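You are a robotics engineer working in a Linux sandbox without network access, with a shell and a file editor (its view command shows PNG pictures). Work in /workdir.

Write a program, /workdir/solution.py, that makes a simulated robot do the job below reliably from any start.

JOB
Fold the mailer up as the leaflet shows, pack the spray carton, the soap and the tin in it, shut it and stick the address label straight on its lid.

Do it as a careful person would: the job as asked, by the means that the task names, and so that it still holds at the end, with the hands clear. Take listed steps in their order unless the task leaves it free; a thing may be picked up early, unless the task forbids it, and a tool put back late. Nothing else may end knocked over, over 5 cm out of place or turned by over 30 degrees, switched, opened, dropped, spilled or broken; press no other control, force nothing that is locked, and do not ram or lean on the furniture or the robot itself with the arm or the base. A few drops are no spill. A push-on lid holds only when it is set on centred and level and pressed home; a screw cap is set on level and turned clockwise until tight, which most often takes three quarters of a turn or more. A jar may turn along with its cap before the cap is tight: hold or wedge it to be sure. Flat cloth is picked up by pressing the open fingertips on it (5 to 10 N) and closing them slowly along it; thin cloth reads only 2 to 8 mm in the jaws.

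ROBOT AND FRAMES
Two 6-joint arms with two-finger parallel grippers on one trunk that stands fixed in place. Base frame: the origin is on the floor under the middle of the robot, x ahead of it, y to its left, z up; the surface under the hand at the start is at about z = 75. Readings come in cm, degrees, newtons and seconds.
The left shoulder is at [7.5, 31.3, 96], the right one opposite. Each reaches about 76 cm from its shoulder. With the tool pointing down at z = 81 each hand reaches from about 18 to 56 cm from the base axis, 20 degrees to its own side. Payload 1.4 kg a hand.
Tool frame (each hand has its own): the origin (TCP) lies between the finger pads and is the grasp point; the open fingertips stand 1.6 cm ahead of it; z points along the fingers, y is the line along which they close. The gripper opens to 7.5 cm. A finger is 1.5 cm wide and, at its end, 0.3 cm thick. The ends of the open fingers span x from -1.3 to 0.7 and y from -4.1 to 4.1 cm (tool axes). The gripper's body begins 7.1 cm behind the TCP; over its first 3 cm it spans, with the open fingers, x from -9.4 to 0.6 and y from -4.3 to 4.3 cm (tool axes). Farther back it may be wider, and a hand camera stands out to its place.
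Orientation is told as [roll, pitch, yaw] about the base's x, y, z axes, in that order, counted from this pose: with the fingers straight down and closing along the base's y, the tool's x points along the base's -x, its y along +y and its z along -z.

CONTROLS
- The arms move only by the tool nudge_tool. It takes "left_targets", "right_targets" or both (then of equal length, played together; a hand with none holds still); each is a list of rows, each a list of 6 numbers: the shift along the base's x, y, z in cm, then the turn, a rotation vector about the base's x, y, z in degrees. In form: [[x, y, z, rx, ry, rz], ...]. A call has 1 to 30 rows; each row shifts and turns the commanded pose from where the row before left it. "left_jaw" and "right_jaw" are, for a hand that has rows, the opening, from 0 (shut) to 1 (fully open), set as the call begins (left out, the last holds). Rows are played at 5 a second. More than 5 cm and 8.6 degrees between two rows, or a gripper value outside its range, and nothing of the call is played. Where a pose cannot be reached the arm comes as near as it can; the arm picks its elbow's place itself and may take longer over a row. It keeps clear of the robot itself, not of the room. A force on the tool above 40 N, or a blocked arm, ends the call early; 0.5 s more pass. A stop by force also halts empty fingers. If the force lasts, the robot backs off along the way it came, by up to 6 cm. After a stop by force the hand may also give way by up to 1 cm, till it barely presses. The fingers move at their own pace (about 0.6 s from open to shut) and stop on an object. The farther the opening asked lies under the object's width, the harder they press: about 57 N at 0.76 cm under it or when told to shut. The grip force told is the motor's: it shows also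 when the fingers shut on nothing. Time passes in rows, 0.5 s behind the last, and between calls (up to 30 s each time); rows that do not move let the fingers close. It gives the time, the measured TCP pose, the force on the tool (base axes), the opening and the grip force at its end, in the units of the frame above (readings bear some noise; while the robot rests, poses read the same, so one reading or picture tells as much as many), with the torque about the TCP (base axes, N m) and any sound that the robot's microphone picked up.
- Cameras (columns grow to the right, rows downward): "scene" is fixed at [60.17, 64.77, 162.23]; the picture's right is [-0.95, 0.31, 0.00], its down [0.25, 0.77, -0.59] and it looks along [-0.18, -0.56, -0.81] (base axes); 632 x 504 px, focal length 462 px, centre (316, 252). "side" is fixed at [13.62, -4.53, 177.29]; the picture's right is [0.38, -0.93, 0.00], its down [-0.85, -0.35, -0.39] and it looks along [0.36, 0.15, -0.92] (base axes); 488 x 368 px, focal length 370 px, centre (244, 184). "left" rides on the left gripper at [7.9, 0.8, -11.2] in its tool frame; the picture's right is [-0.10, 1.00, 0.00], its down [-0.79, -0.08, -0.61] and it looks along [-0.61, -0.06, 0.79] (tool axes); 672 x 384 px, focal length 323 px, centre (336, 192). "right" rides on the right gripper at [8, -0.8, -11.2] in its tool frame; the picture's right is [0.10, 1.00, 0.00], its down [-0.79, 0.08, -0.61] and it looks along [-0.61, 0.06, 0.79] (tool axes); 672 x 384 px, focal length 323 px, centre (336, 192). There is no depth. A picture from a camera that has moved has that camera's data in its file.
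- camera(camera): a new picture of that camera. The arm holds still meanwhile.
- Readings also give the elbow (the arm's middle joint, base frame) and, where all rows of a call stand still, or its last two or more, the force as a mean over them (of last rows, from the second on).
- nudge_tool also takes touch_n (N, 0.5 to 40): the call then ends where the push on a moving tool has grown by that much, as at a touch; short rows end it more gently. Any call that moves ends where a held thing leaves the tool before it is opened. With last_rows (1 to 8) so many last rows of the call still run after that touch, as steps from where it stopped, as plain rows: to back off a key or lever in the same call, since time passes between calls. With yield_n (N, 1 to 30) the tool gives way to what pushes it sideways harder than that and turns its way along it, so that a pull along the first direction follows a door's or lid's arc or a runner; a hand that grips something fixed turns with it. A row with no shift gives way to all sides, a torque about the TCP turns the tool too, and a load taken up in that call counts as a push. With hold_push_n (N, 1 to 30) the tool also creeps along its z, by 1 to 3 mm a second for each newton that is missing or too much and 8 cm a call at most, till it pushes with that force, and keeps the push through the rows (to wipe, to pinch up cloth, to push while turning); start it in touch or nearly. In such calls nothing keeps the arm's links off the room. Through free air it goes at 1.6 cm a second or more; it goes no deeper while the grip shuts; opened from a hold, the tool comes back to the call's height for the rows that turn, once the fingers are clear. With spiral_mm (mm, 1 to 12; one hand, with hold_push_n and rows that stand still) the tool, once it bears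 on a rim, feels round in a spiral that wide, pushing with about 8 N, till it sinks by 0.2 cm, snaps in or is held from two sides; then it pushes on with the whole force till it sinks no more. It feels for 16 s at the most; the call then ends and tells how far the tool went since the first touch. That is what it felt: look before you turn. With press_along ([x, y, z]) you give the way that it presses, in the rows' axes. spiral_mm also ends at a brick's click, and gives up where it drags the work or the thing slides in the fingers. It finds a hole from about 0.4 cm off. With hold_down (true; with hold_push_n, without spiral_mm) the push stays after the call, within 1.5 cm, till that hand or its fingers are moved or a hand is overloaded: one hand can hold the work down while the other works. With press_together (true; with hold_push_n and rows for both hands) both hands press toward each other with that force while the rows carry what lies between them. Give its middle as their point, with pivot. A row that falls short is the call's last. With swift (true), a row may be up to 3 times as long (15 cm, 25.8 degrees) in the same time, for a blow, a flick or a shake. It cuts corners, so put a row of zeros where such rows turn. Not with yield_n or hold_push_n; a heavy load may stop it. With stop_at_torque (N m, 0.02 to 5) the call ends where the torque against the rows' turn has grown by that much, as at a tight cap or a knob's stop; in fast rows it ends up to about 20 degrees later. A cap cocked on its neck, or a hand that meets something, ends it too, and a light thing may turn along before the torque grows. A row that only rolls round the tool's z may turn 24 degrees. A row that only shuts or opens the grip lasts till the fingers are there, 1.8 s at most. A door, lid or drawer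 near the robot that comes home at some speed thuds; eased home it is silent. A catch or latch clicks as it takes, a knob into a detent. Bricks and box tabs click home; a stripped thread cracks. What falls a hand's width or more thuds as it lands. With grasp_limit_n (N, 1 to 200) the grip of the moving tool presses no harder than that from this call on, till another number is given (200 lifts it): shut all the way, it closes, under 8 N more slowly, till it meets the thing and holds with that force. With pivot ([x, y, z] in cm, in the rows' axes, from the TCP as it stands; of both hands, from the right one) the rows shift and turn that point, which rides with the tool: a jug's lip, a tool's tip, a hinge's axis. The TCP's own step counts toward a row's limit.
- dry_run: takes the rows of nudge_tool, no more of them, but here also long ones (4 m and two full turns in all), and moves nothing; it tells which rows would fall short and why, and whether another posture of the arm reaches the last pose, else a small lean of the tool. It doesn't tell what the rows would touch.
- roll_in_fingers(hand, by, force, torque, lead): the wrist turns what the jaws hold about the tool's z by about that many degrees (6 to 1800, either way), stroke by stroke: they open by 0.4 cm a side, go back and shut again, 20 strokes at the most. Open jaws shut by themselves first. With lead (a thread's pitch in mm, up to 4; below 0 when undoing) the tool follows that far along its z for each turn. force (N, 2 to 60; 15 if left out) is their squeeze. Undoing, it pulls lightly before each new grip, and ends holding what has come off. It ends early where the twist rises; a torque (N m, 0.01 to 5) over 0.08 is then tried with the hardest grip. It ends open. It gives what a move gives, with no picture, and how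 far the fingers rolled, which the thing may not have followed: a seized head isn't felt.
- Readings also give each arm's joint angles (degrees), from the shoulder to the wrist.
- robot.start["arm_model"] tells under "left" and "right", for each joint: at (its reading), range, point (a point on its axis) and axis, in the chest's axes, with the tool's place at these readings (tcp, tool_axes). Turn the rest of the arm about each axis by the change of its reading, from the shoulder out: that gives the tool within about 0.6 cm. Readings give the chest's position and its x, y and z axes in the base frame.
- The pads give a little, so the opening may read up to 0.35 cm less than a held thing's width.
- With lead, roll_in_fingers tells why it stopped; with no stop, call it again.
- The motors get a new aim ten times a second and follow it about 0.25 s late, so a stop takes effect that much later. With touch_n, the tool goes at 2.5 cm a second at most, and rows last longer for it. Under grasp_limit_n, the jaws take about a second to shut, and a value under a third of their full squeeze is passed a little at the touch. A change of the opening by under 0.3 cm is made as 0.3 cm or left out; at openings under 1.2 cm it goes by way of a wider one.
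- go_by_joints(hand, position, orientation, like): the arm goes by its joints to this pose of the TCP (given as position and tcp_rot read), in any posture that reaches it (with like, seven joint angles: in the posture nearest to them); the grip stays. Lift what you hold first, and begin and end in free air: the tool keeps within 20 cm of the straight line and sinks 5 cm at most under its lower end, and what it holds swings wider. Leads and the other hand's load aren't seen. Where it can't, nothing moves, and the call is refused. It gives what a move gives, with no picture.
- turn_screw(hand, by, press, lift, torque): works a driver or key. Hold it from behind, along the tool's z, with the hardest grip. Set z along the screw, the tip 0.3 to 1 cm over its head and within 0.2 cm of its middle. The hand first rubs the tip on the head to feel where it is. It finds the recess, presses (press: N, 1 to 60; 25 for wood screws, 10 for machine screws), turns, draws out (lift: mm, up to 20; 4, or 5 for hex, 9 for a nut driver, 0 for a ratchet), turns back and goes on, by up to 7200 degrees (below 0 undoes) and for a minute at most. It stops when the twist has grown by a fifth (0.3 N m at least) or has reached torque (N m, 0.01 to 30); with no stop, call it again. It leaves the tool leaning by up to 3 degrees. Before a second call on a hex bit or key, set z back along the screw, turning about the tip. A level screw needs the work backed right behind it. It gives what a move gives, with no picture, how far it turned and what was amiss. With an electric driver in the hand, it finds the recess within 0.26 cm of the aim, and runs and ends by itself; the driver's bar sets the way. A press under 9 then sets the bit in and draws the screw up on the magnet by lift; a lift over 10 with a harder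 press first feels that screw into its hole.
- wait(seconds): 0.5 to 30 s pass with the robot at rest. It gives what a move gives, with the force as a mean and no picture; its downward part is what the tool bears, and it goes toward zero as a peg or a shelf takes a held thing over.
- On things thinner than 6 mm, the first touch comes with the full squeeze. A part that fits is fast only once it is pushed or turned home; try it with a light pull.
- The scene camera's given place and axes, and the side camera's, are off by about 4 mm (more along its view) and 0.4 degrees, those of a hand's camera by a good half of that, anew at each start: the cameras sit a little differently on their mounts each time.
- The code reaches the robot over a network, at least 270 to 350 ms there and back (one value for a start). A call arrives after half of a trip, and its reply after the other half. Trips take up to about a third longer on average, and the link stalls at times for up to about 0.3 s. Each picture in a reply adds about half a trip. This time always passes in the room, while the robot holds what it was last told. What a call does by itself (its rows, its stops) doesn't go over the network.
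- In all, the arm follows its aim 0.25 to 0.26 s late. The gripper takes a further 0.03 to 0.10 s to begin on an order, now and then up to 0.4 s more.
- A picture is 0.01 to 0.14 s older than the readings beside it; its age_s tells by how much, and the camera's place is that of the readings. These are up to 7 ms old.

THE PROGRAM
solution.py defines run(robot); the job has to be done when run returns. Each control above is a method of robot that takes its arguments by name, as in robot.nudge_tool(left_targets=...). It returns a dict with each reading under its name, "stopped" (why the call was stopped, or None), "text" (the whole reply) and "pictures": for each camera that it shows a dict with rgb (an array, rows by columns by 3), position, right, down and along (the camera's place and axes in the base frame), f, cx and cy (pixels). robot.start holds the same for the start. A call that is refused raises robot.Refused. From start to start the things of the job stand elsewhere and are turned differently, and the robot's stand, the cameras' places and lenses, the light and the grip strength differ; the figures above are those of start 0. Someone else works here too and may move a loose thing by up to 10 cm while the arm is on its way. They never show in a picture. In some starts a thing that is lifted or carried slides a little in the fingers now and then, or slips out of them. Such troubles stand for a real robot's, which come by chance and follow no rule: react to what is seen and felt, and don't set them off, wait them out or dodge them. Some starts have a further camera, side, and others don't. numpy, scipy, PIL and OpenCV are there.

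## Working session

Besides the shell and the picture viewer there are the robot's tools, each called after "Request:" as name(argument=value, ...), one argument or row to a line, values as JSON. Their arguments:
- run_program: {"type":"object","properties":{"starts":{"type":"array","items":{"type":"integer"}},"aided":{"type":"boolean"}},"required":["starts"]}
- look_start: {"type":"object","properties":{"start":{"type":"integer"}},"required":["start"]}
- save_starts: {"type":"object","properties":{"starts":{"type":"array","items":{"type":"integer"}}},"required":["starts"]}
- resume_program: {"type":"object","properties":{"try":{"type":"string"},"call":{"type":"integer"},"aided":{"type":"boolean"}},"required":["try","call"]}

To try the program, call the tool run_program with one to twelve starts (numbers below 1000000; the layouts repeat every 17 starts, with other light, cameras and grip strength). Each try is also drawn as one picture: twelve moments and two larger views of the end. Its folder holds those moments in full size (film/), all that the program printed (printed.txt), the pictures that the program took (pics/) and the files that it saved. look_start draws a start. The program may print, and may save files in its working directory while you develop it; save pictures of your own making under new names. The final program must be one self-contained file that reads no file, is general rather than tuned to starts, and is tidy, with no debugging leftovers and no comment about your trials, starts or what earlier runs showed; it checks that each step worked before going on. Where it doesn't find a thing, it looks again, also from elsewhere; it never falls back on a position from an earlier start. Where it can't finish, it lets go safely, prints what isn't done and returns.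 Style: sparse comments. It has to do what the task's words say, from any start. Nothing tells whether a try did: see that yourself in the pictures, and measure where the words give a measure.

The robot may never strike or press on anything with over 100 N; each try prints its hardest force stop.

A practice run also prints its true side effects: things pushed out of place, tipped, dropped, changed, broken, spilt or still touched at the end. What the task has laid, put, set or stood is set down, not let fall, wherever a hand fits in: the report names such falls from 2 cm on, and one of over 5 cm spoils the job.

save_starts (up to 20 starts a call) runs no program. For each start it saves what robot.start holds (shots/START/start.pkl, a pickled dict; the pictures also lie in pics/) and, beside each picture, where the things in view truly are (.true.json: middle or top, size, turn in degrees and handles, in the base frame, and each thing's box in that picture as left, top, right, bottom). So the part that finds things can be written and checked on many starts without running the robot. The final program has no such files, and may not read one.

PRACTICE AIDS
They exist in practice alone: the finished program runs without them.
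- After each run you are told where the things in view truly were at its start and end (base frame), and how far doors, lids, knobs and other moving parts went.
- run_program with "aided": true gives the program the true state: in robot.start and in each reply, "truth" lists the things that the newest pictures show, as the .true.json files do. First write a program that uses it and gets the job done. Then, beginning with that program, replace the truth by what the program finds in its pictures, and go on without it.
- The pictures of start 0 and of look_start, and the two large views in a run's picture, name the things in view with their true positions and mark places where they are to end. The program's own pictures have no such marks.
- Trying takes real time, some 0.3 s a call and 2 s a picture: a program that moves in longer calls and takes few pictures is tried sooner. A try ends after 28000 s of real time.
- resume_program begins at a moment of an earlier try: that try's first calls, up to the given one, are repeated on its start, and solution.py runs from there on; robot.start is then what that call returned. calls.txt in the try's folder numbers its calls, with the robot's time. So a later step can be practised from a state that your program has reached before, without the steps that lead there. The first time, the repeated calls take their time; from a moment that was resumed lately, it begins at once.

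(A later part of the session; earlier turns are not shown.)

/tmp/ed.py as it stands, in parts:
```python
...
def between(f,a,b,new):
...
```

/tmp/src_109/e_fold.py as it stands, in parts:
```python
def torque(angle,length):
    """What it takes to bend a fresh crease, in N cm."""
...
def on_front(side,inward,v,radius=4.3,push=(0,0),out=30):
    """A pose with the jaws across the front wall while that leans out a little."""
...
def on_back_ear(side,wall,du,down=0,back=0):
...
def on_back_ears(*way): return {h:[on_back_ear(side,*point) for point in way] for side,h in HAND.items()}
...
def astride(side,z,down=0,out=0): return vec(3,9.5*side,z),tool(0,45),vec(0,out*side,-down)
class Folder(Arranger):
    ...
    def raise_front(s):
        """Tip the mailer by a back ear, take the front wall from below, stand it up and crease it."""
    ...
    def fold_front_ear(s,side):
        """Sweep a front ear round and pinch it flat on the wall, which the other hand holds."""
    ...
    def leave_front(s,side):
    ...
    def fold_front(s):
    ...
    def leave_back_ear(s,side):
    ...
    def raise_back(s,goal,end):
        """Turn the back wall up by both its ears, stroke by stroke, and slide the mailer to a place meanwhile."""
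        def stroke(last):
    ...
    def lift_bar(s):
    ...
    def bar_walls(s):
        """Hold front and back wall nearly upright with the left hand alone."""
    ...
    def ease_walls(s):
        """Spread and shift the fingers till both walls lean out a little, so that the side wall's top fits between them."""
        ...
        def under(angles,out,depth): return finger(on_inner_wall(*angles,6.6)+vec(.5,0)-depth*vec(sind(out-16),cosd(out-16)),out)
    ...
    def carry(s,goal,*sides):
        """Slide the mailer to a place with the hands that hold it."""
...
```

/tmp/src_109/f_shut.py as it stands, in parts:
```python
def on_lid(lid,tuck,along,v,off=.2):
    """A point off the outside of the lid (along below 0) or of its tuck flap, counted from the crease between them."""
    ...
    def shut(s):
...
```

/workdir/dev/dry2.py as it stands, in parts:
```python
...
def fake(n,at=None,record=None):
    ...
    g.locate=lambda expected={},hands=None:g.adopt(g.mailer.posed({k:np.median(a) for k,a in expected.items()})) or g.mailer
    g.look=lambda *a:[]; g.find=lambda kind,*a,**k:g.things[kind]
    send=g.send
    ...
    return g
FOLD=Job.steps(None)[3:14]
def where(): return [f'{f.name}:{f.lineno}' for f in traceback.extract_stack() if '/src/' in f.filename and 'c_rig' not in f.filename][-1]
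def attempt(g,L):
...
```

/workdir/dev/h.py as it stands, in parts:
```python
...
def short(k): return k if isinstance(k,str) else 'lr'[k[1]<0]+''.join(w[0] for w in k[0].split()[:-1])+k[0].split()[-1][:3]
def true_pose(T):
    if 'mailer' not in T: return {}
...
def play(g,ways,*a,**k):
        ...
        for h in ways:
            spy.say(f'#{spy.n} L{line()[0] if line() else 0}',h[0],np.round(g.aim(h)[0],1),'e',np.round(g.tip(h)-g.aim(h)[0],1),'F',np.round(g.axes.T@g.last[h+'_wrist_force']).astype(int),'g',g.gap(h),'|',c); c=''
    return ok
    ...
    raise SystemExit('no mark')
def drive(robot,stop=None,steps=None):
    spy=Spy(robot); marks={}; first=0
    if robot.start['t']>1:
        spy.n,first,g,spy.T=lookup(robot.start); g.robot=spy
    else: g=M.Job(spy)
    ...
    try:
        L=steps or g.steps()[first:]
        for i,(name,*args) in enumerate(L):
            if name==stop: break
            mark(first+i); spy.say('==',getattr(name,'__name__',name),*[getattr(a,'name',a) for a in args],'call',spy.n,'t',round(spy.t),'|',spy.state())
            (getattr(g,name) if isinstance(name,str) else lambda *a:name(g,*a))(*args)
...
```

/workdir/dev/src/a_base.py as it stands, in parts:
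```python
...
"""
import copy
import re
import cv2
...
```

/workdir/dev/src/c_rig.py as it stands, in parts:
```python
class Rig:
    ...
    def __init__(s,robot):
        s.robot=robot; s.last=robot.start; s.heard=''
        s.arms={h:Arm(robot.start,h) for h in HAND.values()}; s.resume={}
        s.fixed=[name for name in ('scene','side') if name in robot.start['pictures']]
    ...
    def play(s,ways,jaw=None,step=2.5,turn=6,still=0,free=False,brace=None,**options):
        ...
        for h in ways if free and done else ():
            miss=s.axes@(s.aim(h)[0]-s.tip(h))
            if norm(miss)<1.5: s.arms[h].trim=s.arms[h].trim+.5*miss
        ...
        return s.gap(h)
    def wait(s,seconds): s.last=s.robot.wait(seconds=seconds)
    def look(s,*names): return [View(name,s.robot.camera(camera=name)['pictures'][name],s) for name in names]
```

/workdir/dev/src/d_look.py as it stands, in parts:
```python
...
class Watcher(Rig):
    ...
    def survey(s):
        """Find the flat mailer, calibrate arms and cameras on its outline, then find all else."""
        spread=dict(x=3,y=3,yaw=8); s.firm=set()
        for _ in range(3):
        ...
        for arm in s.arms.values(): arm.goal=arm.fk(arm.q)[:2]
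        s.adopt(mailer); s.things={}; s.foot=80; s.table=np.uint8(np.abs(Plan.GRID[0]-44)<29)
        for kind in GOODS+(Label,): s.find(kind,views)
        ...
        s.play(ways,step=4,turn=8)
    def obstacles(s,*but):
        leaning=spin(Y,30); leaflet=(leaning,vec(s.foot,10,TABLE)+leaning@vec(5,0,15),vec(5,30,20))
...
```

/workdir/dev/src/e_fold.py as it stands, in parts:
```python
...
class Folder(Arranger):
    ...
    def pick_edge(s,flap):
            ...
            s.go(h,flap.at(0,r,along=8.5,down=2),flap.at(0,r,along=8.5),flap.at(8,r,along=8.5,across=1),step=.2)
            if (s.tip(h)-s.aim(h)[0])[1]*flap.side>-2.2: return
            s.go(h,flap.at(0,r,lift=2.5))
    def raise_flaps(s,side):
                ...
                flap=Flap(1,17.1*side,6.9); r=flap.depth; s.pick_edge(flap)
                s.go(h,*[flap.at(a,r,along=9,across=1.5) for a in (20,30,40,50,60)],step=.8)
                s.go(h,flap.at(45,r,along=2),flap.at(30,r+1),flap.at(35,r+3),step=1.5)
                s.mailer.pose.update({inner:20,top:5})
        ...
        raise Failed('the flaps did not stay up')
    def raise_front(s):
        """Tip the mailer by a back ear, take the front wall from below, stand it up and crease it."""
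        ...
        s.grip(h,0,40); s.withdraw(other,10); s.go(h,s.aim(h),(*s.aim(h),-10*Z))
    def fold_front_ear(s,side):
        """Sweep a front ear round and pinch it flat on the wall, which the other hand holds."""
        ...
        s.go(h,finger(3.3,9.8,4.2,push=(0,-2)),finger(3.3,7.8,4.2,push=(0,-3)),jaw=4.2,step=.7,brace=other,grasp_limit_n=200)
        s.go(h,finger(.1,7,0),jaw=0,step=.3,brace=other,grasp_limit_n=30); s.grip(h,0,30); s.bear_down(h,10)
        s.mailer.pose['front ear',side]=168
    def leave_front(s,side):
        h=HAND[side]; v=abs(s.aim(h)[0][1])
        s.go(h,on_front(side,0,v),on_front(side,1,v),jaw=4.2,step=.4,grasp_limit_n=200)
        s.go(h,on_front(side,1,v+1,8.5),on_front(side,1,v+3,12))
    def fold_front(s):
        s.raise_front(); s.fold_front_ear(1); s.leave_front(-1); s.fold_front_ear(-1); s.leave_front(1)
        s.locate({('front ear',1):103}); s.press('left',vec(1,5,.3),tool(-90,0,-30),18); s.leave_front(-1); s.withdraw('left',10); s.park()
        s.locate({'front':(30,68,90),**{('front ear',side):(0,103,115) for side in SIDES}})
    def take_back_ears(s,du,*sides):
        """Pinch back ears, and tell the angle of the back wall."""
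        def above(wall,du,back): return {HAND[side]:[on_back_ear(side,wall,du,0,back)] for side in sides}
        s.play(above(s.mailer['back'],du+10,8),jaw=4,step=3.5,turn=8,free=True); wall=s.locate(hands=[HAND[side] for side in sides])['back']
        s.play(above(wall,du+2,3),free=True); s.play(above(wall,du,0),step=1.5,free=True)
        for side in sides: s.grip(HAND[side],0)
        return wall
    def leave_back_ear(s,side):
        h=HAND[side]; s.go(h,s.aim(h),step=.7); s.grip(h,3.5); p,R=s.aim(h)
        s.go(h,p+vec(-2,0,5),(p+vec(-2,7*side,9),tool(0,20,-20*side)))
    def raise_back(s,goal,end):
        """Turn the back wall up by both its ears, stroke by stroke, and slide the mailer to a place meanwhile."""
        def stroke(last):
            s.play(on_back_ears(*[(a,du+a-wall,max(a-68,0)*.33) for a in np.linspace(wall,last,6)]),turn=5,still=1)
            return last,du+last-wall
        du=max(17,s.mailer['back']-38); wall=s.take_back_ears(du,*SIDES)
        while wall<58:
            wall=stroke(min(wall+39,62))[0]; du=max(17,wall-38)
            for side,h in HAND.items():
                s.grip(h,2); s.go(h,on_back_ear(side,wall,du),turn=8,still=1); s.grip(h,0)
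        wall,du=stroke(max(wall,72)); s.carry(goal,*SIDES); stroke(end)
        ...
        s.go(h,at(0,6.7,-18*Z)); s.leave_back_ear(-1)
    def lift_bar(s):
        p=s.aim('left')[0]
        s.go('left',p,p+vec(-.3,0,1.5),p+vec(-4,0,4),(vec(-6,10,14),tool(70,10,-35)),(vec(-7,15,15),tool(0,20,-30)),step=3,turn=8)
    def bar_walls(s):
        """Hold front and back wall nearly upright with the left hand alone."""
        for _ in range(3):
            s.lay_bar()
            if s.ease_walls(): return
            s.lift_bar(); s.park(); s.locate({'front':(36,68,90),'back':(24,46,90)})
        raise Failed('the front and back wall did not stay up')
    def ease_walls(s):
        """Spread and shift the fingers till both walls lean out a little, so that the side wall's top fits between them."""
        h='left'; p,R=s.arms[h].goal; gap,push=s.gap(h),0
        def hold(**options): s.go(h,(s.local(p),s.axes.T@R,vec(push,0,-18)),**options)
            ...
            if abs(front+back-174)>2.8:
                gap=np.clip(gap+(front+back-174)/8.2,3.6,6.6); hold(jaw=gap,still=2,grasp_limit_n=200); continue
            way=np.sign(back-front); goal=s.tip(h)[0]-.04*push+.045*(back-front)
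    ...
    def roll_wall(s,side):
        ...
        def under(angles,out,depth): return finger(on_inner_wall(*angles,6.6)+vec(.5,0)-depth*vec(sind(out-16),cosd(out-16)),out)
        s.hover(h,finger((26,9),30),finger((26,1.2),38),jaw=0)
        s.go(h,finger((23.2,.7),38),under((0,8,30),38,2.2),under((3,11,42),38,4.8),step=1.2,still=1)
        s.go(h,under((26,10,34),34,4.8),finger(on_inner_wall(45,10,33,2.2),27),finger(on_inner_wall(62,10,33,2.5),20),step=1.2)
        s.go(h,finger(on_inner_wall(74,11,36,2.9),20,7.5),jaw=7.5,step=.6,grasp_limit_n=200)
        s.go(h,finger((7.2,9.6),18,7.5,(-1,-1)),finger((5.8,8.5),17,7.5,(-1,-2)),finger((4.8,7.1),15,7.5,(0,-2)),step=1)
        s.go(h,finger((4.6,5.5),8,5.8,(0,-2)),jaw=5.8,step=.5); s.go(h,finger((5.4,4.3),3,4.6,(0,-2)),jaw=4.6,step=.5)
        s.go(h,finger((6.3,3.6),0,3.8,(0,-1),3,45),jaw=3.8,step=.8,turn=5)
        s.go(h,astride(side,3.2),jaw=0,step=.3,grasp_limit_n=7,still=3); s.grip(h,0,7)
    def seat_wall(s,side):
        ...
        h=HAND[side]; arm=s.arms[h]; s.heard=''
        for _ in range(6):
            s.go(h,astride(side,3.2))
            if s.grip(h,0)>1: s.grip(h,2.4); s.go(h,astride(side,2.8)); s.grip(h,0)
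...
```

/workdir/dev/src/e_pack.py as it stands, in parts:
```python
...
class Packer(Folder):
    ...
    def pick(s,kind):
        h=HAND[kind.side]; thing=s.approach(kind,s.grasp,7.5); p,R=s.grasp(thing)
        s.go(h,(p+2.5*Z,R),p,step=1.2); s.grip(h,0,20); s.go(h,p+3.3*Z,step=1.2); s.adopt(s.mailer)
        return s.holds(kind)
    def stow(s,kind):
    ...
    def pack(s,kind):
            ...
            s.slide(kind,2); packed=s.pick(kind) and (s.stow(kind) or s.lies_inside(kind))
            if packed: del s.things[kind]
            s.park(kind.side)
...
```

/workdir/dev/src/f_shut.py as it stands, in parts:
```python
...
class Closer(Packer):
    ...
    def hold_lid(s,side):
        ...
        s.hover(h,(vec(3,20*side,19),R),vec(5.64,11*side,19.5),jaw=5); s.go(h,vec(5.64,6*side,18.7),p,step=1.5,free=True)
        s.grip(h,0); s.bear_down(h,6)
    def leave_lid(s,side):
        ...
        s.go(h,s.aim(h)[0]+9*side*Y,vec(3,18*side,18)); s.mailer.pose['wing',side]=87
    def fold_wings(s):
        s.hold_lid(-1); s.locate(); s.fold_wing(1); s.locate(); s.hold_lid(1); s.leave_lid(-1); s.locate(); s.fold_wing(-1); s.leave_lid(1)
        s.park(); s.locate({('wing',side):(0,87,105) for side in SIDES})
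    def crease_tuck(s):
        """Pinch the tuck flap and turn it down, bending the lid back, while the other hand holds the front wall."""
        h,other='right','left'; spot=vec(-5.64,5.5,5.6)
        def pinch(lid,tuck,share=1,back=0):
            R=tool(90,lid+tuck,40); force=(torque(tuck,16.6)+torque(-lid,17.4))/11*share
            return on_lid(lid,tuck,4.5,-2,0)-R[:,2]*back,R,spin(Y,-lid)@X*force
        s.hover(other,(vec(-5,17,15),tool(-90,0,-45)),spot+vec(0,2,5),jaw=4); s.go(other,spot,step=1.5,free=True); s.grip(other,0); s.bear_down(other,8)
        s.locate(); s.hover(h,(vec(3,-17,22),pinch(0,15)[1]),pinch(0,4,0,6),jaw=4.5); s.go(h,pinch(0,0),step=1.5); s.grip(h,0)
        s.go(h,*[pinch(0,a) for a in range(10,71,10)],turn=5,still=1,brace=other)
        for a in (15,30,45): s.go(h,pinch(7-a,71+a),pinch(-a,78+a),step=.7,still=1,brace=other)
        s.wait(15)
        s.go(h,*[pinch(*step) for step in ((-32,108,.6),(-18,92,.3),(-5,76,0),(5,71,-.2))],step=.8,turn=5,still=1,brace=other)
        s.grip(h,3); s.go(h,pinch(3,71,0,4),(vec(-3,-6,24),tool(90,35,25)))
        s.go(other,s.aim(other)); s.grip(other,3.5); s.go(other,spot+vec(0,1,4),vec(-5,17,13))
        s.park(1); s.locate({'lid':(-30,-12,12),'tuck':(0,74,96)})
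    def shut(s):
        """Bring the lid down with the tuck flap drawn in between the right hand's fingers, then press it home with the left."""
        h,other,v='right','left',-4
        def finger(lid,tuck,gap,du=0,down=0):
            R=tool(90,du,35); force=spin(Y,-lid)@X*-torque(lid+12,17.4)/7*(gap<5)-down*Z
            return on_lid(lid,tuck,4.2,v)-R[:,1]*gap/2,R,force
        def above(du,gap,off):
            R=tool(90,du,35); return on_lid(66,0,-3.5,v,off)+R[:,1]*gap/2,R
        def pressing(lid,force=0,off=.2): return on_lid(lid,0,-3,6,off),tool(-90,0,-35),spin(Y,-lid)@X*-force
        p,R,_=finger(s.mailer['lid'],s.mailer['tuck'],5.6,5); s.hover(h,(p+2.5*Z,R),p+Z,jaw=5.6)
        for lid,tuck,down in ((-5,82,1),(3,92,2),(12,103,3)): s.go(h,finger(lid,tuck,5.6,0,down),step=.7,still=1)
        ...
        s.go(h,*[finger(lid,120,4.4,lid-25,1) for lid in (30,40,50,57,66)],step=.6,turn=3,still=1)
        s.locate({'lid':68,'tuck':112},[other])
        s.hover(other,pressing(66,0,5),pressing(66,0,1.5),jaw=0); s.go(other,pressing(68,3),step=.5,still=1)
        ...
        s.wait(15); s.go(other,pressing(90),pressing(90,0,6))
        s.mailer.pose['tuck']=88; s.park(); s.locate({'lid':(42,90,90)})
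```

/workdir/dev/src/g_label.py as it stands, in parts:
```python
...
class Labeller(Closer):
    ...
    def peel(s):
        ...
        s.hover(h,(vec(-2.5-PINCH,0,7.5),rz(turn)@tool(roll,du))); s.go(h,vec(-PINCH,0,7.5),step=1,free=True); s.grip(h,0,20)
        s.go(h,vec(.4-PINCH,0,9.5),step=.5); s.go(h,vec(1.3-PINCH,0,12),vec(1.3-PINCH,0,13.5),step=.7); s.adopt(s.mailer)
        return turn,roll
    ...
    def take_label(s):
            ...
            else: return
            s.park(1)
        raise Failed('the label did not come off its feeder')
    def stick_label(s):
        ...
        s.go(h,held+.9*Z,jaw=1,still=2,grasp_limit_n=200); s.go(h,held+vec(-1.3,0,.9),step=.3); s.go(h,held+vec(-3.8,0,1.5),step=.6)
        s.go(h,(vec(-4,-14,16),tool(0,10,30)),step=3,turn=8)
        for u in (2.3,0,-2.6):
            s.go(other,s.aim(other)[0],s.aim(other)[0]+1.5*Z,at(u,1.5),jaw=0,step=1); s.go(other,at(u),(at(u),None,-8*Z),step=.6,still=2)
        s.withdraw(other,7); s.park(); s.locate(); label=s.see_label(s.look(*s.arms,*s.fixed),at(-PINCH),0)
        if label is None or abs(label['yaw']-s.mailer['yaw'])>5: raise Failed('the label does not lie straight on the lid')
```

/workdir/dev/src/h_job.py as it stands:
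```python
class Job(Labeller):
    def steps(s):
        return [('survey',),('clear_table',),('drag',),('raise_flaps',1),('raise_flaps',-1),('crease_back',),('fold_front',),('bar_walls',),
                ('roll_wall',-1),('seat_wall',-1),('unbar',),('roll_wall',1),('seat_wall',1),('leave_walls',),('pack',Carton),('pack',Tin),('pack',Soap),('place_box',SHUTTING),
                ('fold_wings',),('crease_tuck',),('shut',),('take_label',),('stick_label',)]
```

```bash
cd /workdir; cat /tmp/f3.txt; cat > /tmp/e3.py <<'E'
import sys; sys.path.insert(0,'/tmp'); from ed import *
F='e_fold.py'
sub('c_rig.py',"    def wait(s","""    def pinch(s,h,force=200):
        \"\"\"Shut a hand, and tell whether there is card in it.\"\"\"
        return .1<s.grip(h,0,force)<1
    def lag(s,h): return s.tip(h)-s.aim(h)[0]
    def wait(s""")
sub('c_rig.py',"miss=s.axes@(s.aim(h)[0]-s.tip(h))","miss=-s.axes@s.lag(h)")
sub(F,"if (s.tip(h)-s.aim(h)[0])[1]*flap.side>-2.2","if s.lag(h)[1]*flap.side>-2.2")
sub('d_look.py',"    def obstacles(s","""    def let_go(s):
        \"\"\"Set down what is carried, open both hands and draw them back.\"\"\"
        for side,h in HAND.items():
            if h==s.carrier: s.go(h,s.aim(h)[0]*[1,1,0]+.5*Z,touch_n=8); s.carrier=None
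            s.go(h,s.aim(h)); s.grip(h,min(s.gap(h)+3.5,7.5)); p,R=s.aim(h)
            if abs(p[1])<20 or p[2]<12: s.go(h,p-7*R[:,2]+2*Z,step=1.5)
        s.park()
    def insist(s,step,trouble):
        \"\"\"Repeat a step till it tells that it has worked.\"\"\"
        for _ in range(3):
            if step(): return
            s.let_go(); s.locate()
        raise Failed(trouble)
    def obstacles(s""")
sub('c_rig.py',"s.heard=''\n        s.arms","s.heard=''; s.carrier=None\n        s.arms")
sub(F,"""for a in (20,30,40,50,60)],step=.8)
""","""for a in (20,30,40,50,58)],step=.8)
                p,R,force=flap.at(62,r,along=9,across=1.5); s.go(h,(p-s.lag(h)*[0,1,1],R,force),step=.8)
""")
between(F,"    def raise_front(s","    def fold_front_ear","""    def crease_front(s):
        \"\"\"Tip the mailer by a back ear, take the front wall from below, stand it up and crease it.\"\"\"
        h,other,v='right','left',-5.5
        def finger(p,du,out,gap,force=ZERO):
            R=tool(90,du,out); return vec(*p)-R[:,1]*gap/2,R,force
        def wall(angle,radius,out,du,share,along=0):
            Q=spin(Y,angle); return finger(vec(-5.64,v,.15)+Q@vec(-radius,0,-.2),du,out,5,Q@vec(along*share,0,share*torque(angle,19)/radius))
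        def tipped(angle): return on_back_ear(1,back-angle,26-angle)
        back=s.take_back_ears(26,1); s.go(other,*[tipped(a) for a in (7,14,21)],step=1,turn=3,still=1)
        s.hover(h,finger((-12.9,v,13),5,15,7.5),finger((-12.9,v,8),15,15,7.5),jaw=7.5)
        s.go(h,finger((-12.8,v,4.7),20,15,7.5),finger((-10.9,v,3.8),20,15,7.5),step=1)
        s.play({h:[s.aim(h)],other:[tipped(21),tipped(11)]},jaw={h:0},step=.5,turn=2,grasp_limit_n=30)
        if not s.pinch(h,30): return False
        s.grip(other,3); s.withdraw(other,6)
        s.go(h,finger((-5.64,v,5.6),0,25,0),step=1,turn=4); s.go(h,finger((-5.64,v,3.2),0,25,0),step=1)
        s.locate({'front':88}); s.press(other,vec(1.5,5,.3),tool(-90,0,-30),18); s.locate()
        s.go(h,wall(85,3.6,28,3,.3),wall(80,5.9,30,12,.6,-3),jaw=5,brace=other,step=1)
        s.go(h,*[wall(a,5.7,30,10,1.1) for a in (90,105,118,127)],brace=other,step=1); s.wait(20)
        s.go(h,*[wall(a,5.7,30,10,share) for a,share in ((115,.7),(100,.3),(80,0))],on_front(-1,0,4.5),brace=other,step=1.5)
        return True
""")
sub(F,"s.go(h,finger(.1,7,0),jaw=0,step=.3,brace=other,grasp_limit_n=30); s.grip(h,0,30); s.bear_down(h,10)\n        s.mailer.pose['front ear',side]=168",
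      "s.go(h,finger(.1,7,0),jaw=0,step=.3,brace=other,grasp_limit_n=30)\n        if not s.pinch(h,30): return False\n        s.bear_down(h,10); s.mailer.pose['front ear',side]=168; s.leave_front(-side)\n        return True")
between(F,"    def fold_front(s","    def leave_back_ear","""    def fold_front(s):
        \"\"\"Crease the front wall and fold both its ears, each hand holding the wall for the other.\"\"\"
        s.locate({'front':(0,s.mailer['front'],90),**{('front ear',side):(0,s.mailer['front ear',side],115) for side in SIDES}})
        if s.mailer['front']>50: s.hover('right',on_front(-1,0,7,12),on_front(-1,-.4,4.5),jaw=5)
        elif not s.crease_front(): return False
        if not s.pinch('right',40): return False
        if s.aim('left')[0][2]<2: s.withdraw('left',10)
        s.go('right',s.aim('right')); s.bear_down('right',10)
        if not (s.fold_front_ear(1) and s.fold_front_ear(-1)): return False
        s.locate({('front ear',1):103}); s.press('left',vec(1,5,.3),tool(-90,0,-30),18); s.leave_front(-1); s.withdraw('left',10); s.park()
        mailer=s.locate({'front':(30,68,90),**{('front ear',side):(0,103,115) for side in SIDES}})
        return mailer['front']>50 and min(mailer['front ear',side] for side in SIDES)>78
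    def take_back_ears(s,du,*sides):
        \"\"\"Pinch back ears, and tell the angle of the back wall.\"\"\"
        def above(wall,du,back): return {HAND[side]:[on_back_ear(side,wall,du,0,back)] for side in sides}
        for _ in range(4):
            s.play(above(s.mailer['back'],du+10,8),jaw=4,step=3.5,turn=8,free=True); was=s.origin
            wall=s.locate(hands=[HAND[side] for side in sides])['back']
            if norm(s.origin-was)>2: continue
            s.play(above(wall,du+2,3),free=True); s.play(above(wall,du,0),step=1.5,free=True)
            if all([s.pinch(HAND[side]) for side in sides]): return wall
            s.play(above(wall,du,0),jaw=4,still=3)
        raise Failed('the back ears could not be taken')
""")
between(F,"        du=max(17,s.mailer['back']-38)","    def lift_bar","""        du=np.clip(s.mailer['back']-25,17,28); wall=s.take_back_ears(du,*SIDES)
        while wall<58 or du>wall-36:
            wall=stroke(max(wall,min(wall+39,62)))[0]; du=max(17,wall-38)
            for side,h in HAND.items():
                s.grip(h,2); s.go(h,on_back_ear(side,wall,du),turn=8,still=1); s.grip(h,0)
        wall,du=stroke(max(wall,72)); s.carry(goal,*SIDES); stroke(end); s.mailer.pose['back']=91
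    def crease_back(s):
        s.raise_back((WORK_X,s.creasing[1]),96); s.wait(12)
        s.play(on_back_ears((85,47,4),(70,32,1),(58,22)),turn=5)
        s.play(on_back_ears((58,22)),jaw=3.5,still=2); s.play(on_back_ears((58,26,0,7))); s.park()
        return s.locate({'back':(0,52,90)})['back']>33
    def lay_bar(s):
        \"\"\"Stand the back wall up, lay the left hand's open fingers on the left ears and draw the front wall up by closing them.\"\"\"
        h,other='left','right'; R=tool(90,0,-45)
        def at(u,z,force=ZERO): return vec(u,4,z-.45),R,force
        def front_finger(): return s.tip(h)[0]-s.gap(h)/2
        s.raise_back(s.rolling,92); s.go(other,s.aim(other)); s.grip(other,2)
        s.go(other,(s.aim(other)[0]+vec(1,0,.9),tool(0,48)),still=1); s.grip(other,0); s.bear_down(other,14); s.leave_back_ear(1)
        s.go(h,(vec(-7,15,15),tool(0,20,-30)),jaw=7.5,step=3,turn=8); front=s.locate({'back':90})['front']
        corner,_,z=vec(-5.64,0,.15)+spin(Y,front)@vec(-6.56,0,2.6); gap=min(2.3-corner,7.5); u=corner+.5+gap/2
        s.hover(h,(vec(-5,10,14),tool(70,10,-35)),at(u,11),at(u,z+1.2),jaw=gap)
        s.go(h,at(u,z+.1),at(u,z-.2,vec(1,0,-7)),step=.4,still=1)
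        travel=.117*max(88.5-front,1); goal=front_finger()+travel; push=1
        while goal-front_finger()>.2 and gap>4:
            stride=np.clip(goal-front_finger(),.35,.8); t=np.clip(1-(goal-front_finger()-stride)/travel,0,1)
            gap-=stride; u+=stride/2; push=np.clip(push-3*s.lag(h)[0],-2,4)
            s.go(h,at(u,z+(6.7-z)*t,vec(push,0,-10-5*t)),jaw=gap,step=.4,still=1)
        s.go(h,at(u,6.7,vec(push-1,0,-18))); s.leave_back_ear(-1)
""")
sub(F,"gap,push=s.gap(h),0","gap,push=s.gap(h),(s.axes.T@s.arms[h].force)[0]")
sub(F,",3.6,6.6)",",3.6,7.2)")
between(F,"        s.hover(h,finger((26,9),30)","        s.go(h,under((26,10,34)","""        s.hover(h,finger((26,9),30),finger((26,1.2),38),jaw=0)
        for angle in (32,38,44):
            s.go(h,finger((23.3,.7),38),under((0,8,angle),38,2.2),step=.8,still=1); s.go(h,under((3,11,42),38,4.8),step=1.2,still=1)
            if s.lag(h)[1]*side<2.2: break
            s.go(h,finger((26,1),38))
        else: raise Failed('the side panel could not be lifted')
""")
sub(F,"for _ in range(6):\n            s.go(h,astride(side,3.2))","for _ in range(9):\n            s.go(h,astride(side,3.2))")
sub('e_pack.py',"s.adopt(s.mailer)\n        return s.holds(kind)","s.adopt(s.mailer); s.carrier=h\n        return s.holds(kind)")
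sub('e_pack.py',"            if packed: del","            s.carrier=None\n            if packed: del")
G='f_shut.py'
sub(G,"        s.grip(h,0); s.bear_down(h,6)","        if not s.pinch(h): return False\n        s.bear_down(h,6); return True")
between(G,"    def fold_wings(s","    def shut(s","""    def fold_wings(s):
        for side in SIDES:
            if not s.hold_lid(-side): return False
            if side<0: s.leave_lid(side)
            s.locate(); s.fold_wing(side); s.locate()
        s.leave_lid(1); s.park(); mailer=s.locate({('wing',side):(0,87,105) for side in SIDES})
        return min(mailer['wing',side] for side in SIDES)>70
    def crease_tuck(s):
        \"\"\"Pinch the tuck flap and turn it down, bending the lid back, while the other hand holds the front wall.\"\"\"
        h,other='right','left'; spot=vec(-5.64,5.5,5.6)
        def pinch(lid,tuck,share=1,back=0):
            R=tool(90,lid+tuck,40); force=(torque(tuck,16.6)+torque(-lid,17.4))/11*share
            return on_lid(lid,tuck,4.5,-2,0)-R[:,2]*back,R,spin(Y,-lid)@X*force
        s.hover(other,(vec(-5,17,15),tool(-90,0,-45)),spot+vec(0,2,5),jaw=4); s.go(other,spot,step=1.5,free=True)
        if not s.pinch(other): return False
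        s.bear_down(other,8); mailer=s.locate(); lid,tuck=(mailer['lid'],mailer['tuck']) if mailer['tuck']>15 else (0,0)
        s.hover(h,(vec(3,-17,22),pinch(0,15)[1]),pinch(lid,tuck+4,0,6),jaw=4.5); s.go(h,pinch(lid,tuck,0),step=1.5)
        if not s.pinch(h): return False
        s.go(h,*[pinch(0,a) for a in np.linspace(tuck,70,8)[1:]],turn=5,still=1,brace=other)
        for a in (15,30,45): s.go(h,pinch(7-a,71+a),pinch(-a,78+a),step=.7,still=1,brace=other)
        s.wait(15)
        s.go(h,*[pinch(*step) for step in ((-32,108,.6),(-18,92,.3),(-5,76,0),(5,71,-.2))],step=.8,turn=5,still=1,brace=other)
        s.grip(h,3); s.go(h,pinch(3,71,0,4),(vec(-3,-6,24),tool(90,35,25)))
        s.go(other,s.aim(other)); s.grip(other,3.5); s.go(other,spot+vec(0,1,4),vec(-5,17,13)); s.park(1)
        return s.locate({'lid':(-30,-12,12),'tuck':(0,74,96)})['tuck']>50
""")
between(G,"        p,R,_=finger(s.mailer['lid']","        s.locate({'lid':68","""        def onward(lid): return min(max(lid,s.mailer['lid']+(lid+8)/3),66)
        p,R,_=finger(s.mailer['lid'],s.mailer['tuck'],5.6,5); s.hover(h,(p+2.5*Z,R),p+Z,jaw=5.6)
        for lid,tuck,down in ((-5,82,1),(3,92,2),(12,103,3)): s.go(h,finger(onward(lid),tuck,5.6,max(onward(lid)-25,0),down),step=.7,still=1)
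        s.go(h,finger(onward(22),120,4.4,max(onward(22)-25,0),1),jaw=4.4,step=.6,still=1)
        s.go(h,*[finger(lid,120,4.4,lid-25,1) for lid in map(onward,(30,40,50,57,66))],step=.6,turn=3,still=1)
""")
sub(G,"s.park(); s.locate({'lid':(42,90,90)})","s.park()\n        return s.locate({'lid':(18,90,90)})['lid']>82")
sub('g_label.py',"step=.7); s.adopt(s.mailer)","step=.7); s.adopt(s.mailer); s.carrier=h")
sub('g_label.py',"            s.park(1)\n","            s.carrier=None; s.park(1)\n")
sub('g_label.py',"        s.go(h,(vec(-4,-14,16)","        s.carrier=None; s.go(h,(vec(-4,-14,16)")
open('/workdir/dev/src/h_job.py','w').write('''class Job(Labeller):
    def steps(s):
        """What is to be done, in order: each part of the job with its steps and their arguments."""
        return [('finding the things',[(s.survey,)]),
                ('making room',[(s.clear_table,),(s.drag,)]),
                ('creasing the mailer',[(s.raise_flaps,1),(s.raise_flaps,-1),(s.insist,s.crease_back),(s.insist,s.fold_front)]),
                ('rolling in the side walls',[(s.insist,s.bar_walls),(s.roll_wall,-1),(s.seat_wall,-1),(s.unbar,),(s.roll_wall,1),(s.seat_wall,1),(s.leave_walls,)]),
                *[(f'packing the {kind.name}',[(s.pack,kind)]) for kind in GOODS],
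                ('shutting the lid',[(s.place_box,SHUTTING),(s.insist,s.fold_wings),(s.insist,s.crease_tuck),(s.insist,s.shut)]),
                ('sticking the label on',[(s.take_label,),(s.stick_label,)])]

def run(robot):
    job=Job(robot); parts=job.steps()
    try:
        while parts:
            for step,*arguments in parts[0][1]: step(*arguments)
            parts.pop(0)
        print('The mailer is folded, packed, shut and labelled.')
    except Exception as trouble:
        print(f'Stopped: {trouble}. Not done: {", ".join(name for name,_ in parts)}.')
        with contextlib.suppress(Exception): job.let_go()
''')
sub('a_base.py','import copy\n','import contextlib\nimport copy\n')
sub('d_look.py',"def insist(s,step,trouble)","def insist(s,step)")
sub('d_look.py',"raise Failed(trouble)","raise Failed(f'{step.__name__} did not work in three tries')")
between(F,"    def bar_walls","    def ease_walls","""    def bar_walls(s):
        \"\"\"Hold front and back wall nearly upright with the left hand alone.\"\"\"
        s.lay_bar()
        if s.ease_walls(): return True
        s.lift_bar(); s.park(); s.wait(5); s.locate({'front':(36,68,90),'back':(24,46,90)})
        return False
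""")
sub('d_look.py',"s.adopt(mailer); s.things={}; s.foot=80; s.table=np.uint8(np.abs(Plan.GRID[0]-44)<29)","s.adopt(mailer); s.foot=80; s.table=np.uint8(np.abs(Plan.GRID[0]-44)<29)")
sub('d_look.py',"s.firm=set()","s.firm=set(); s.things={}")
E
python3 /tmp/e3.py; python3 - <<'E'
t=open('/workdir/dev/h.py').read()
t=t.replace("L=steps or g.steps()[first:]","L=steps or flat_steps(g)[first:]")
t=t.replace("def drive(","def flat_steps(g): return [(f.__name__,*a) for _,L in g.steps() for f,*a in L]\ndef drive(")
t=t.replace("if name==stop: break","if stop in (name,*[getattr(a,'__name__',0) for a in args]): break")
t=t.replace("*[getattr(a,'name',a) for a in args]","*[getattr(a,'name',getattr(a,'__name__',a)) for a in args]")
t=t.replace("spy.n,first,g,spy.T=lookup(robot.start); g.robot=spy","spy.n,first,g,spy.T=lookup(robot.start); g.robot=spy; g.carrier=None")
t=t.replace("            spy.say(f'#{spy.n} L","            if 'leant' in g.last['text'] and c is not '': g.look(*g.fixed)\n            spy.say(f'#{spy.n} L".replace("c is not ''","h==list(ways)[0]"))
t=t.replace("def true_pose(T):","_let=M.Watcher.let_go\ndef let_go(g):\n    if isinstance(g.robot,Spy): g.robot.say('== let go call',g.robot.n,'|',g.robot.state())\n    _let(g)\nM.Watcher.let_go=let_go\ndef true_pose(T):")
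open('/workdir/dev/h.py','w').write(t)
t=open('/workdir/dev/dry2.py').read()
t=t.replace("FOLD=Job.steps(None)[3:14]\n","")
t=t.replace("g.find=lambda kind,*a,**k:g.things[kind]","g.find=lambda kind,*a,**k:g.things[kind]; g.pinch=lambda h,f=200:g.grip(h,0,f)>=0")
t=t.replace("def where()","""WORST={}
_solve=Arm.solve
def solve(a,p,R,tolerance=.15):
    if tolerance>1:
        q,miss=a.ik(p,R,a.q)
        if miss>.3: k=where(); WORST[k]=max(WORST.get(k,0),round(miss,1))
    return _solve(a,p,R,tolerance)
Arm.solve=solve
def where()""")
open('/workdir/dev/dry2.py','w').write(t)
E
cat > /tmp/t11.py <<'E'
import sys; sys.path.insert(0,'/workdir/dev')
from dry2 import *
for x,y,y1 in ((33,3,3),(35.5,3,10),(36.5,12,18),(33,12,12)):
    g=fake(3,(x,y)); g.creasing=(x,y); g.rolling=(41.5,y1); g.packing=(41.5,min(y1,10)); WORST.clear(); L=flat_steps(g)
    r=attempt(g,L[3:8]); g.lift_bar(); g.let_go(); g.mailer.pose.update(front=80,back=46); r2=attempt(g,L[6:14]+L[17:21])
    print(x,y,y1,r,r2,WORST)
E
python3 /tmp/t11.py
```

```text
/109_start84 [(0.3, 509, 0.97), (0.3, 233, 0.99), (0.6, 415, 0.62), (0.7, 452, 0.98)]
/109_start83 [(0.3, 585, 0.82), (0.4, 287, 0.99), (0.5, 534, 0.72), (0.7, 436, 0.96)]
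/109_start82 [(0.2, 733, 0.69), (0.1, 268, 0.97), (0.2, 478, 0.74), (0.2, 382, 0.92)]
/109_start81 [(0.0, 766, 0.78), (0.2, 307, 0.99), (0.4, 975, 0.86), (0.4, 363, 0.97)]
/109_start80 [(0.2, 995, 0.84), (0.2, 152, 0.86), (0.5, 1132, 0.87), (0.5, 238, 0.97)]
/109_start79 [(0.2, 951, 0.93), (0.2, 398, 0.99), (0.2, 397, 0.83), (0.2, 288, 0.98)]
/109_start78 [(0.2, 971, 0.81), (0.1, 149, 0.99), (0.2, 236, 0.93), (0.3, 326, 0.98)]
/109_start77 [(0.5, 1094, 0.93), (0.5, 258, 0.99), (0.3, 1068, 0.87), (0.3, 363, 0.98)]
/100_start76 [(0.3, 1118, 0.95), (0.5, 259, 0.98), (0.6, 430, 0.71), (0.7, 482, 0.91)]
/100_start75 [(0.4, 959, 0.92), (0.5, 362, 1.0), (0.1, 582, 0.75), (0.1, 339, 0.91)]
/100_start74 [(0.3, 1213, 0.79), (0.3, 268, 0.94), (0.5, 321, 0.67), (0.5, 294, 0.89)]
/100_start72 [(0.3, 746, 0.85), (0.6, 321, 0.94), (0.7, 429, 0.76), (0.7, 438, 0.95)]
/100_start71 [(0.2, 705, 0.84), (0.1, 177, 1.0), (0.2, 487, 0.72), (0.1, 316, 0.87)]
/100_start70 [(0.2, 847, 0.89), (0.4, 321, 0.97), (0.5, 628, 0.7), (0.7, 299, 0.95)]
/100_start69 [(0.7, 639, 0.69), (0.7, 198, 0.93), (0.6, 504, 0.67), (0.6, 149, 0.9)]
/100_start68 [(0.3, 970, 0.94), (0.2, 301, 0.99), (0.4, 532, 0.67), (0.4, 366, 0.95)]
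/088_start62 [(0.5, 1034, 0.92), (0.4, 399, 1.0), (0.0, 247, 0.83), (0.1, 268, 0.94)]
/088_start56 [(0.5, 743, 0.92), (0.4, 359, 1.0), (0.5, 403, 0.63), (0.5, 216, 0.7)]
/088_start54 [(0.2, 660, 0.8), (0.1, 190, 1.0), (0.3, 567, 0.77), (0.3, 395, 0.93)]
/088_start52 [(0.1, 810, 0.81), (0.1, 216, 0.95), (0.1, 548, 0.67), (0.2, 200, 0.87)]
/086_start45 [(0.2, 941, 0.91), (0.2, 390, 0.98), (0.5, 308, 0.67), (0.5, 235, 0.91)]
/086_start39 [(0.1, 866, 0.9), (0.2, 398, 0.97), (0.4, 524, 0.7), (0.4, 281, 0.89)]
/086_start37 [(0.3, 757, 0.9), (0.2, 209, 1.0), (0.1, 385, 0.69), (0.1, 334, 0.91)]
/086_start35 [(0.1, 542, 0.62), (0.1, 199, 0.95), (0.2, 522, 0.71), (0.4, 205, 0.86)]
/085_start28 [(0.4, 963, 0.9), (0.4, 380, 0.98), (0.6, 408, 0.77), (0.6, 271, 0.92)]
/085_start22 [(0.0, 811, 0.89), (0.2, 373, 1.0), (0.5, 497, 0.67), (0.5, 264, 0.83)]
/085_start20 [(0.6, 580, 0.69), (0.5, 195, 0.99), (0.2, 463, 0.73), (0.4, 290, 0.9)]
/085_start18 [(0.1, 755, 0.92), (0.2, 201, 0.97), (0.3, 505, 0.76), (0.4, 192, 0.96)]
33 3 3 ok ok {}
35.5 3 10 ok ok {}
36.5 12 18 ok ok {'row:105': 1.2}
33 12 12 ok ok {}
```

```bash
cd /workdir; cat > /tmp/t8.py <<'E'
import sys; sys.path.insert(0,'/workdir/dev')
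from dry2 import *
for n in map(int,sys.argv[1:] or range(17)):
    g=fake(n); g.table=np.ones((160,264),'u1'); g.table[:18]=0; g.foot=g.mailer['x']+36; g.find=lambda kind,v,guess:g.things.__setitem__(kind,guess) or guess
    g.holds=lambda k:True; t0=time.time(); L=flat_steps(g); WORST.clear(); g.see_label=lambda v,p,pitch:Sticker(**dict(zip('xyz',g.world(p)-TABLE*Z)))
    worst={}; per=g.perform; g.stage='clear'; g.skip=[Mailer,*GOODS]
    def perf(plans,options,*a):
        for h,P in plans.items():
            free=any(f.name in('travel','park') for f in traceback.extract_stack())
            for p,R,F in P:
                pts=hand_points(p,R,min(g.gap(h),4)); d=distance(pts,g.obstacles(*g.skip) if free else g.obstacles()[:4]); worst[g.stage]=min(worst.get(g.stage,9),round(d,1))
        return per(plans,options,*a)
    g.perform=perf
    r=attempt(g,L[1:3]); g.adopt(g.mailer.posed(dict(x=g.packing[0],y=g.packing[1],yaw=0,front=90,back=90,**{})));g.mailer.pose.update({(k,s):90 for k in('outer','top','inner','front ear','back ear') for s in SIDES})
    for st in L[14:]:
        g.stage=st[0][:5]+getattr(st[-1],'name',getattr(st[-1],'__name__',''))[:4]; g.skip=[st[1]] if st[0]=='pack' else [Label]*(st[0]=='stick_label')
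        if r=='ok': r=attempt(g,[st])
    print(n,r,{k:float(v) for k,v in worst.items() if v<.8},WORST,round(time.time()-t0),flush=True)
E
sed -i "s/and 'c_rig' not in f.filename\]\[-1\]$/and 'c_rig' not in f.filename and 'a_base' not in f.filename][-1]/" dev/dry2.py; (python3 /tmp/t8.py 0 1 2 3 4 5 6 7 8 > /tmp/a.txt 2>&1 &); python3 /tmp/t8.py 9 10 11 12 13 14 15 16; sleep 15; cat /tmp/a.txt
```

```text
9 ok {'take_': 0.2, 'stick': 0.0} {} 13
10 ok {'take_': 0.0, 'stick': 0.0} {} 16
11 ok {'clear': 0.4, 'packsoap': 0.7, 'take_': 0.0, 'stick': 0.0} {} 21
12 ok {'take_': 0.0, 'stick': 0.0} {} 18
13 ok {'stick': 0.0} {} 16
14 ok {'stick': 0.0} {} 15
15 ok {'stick': 0.0} {} 15
16 ok {'stick': 0.0} {} 15
0 ok {'stick': 0.0} {} 16
1 ok {'stick': 0.0} {} 16
2 ok {'stick': 0.0} {} 15
3 ok {'stick': 0.0} {} 17
4 ok {'stick': 0.0} {} 17
5 ok {'take_': 0.0, 'stick': 0.0} {} 17
6 ok {'stick': 0.0} {} 19
7 ok {'stick': 0.0} {} 16
```

```bash
cd /workdir; printf "import sys; sys.path.insert(0,'/workdir/dev'); import h\ndef run(robot): h.drive(robot)\n" > solution.py
```

```text
(no output)
```

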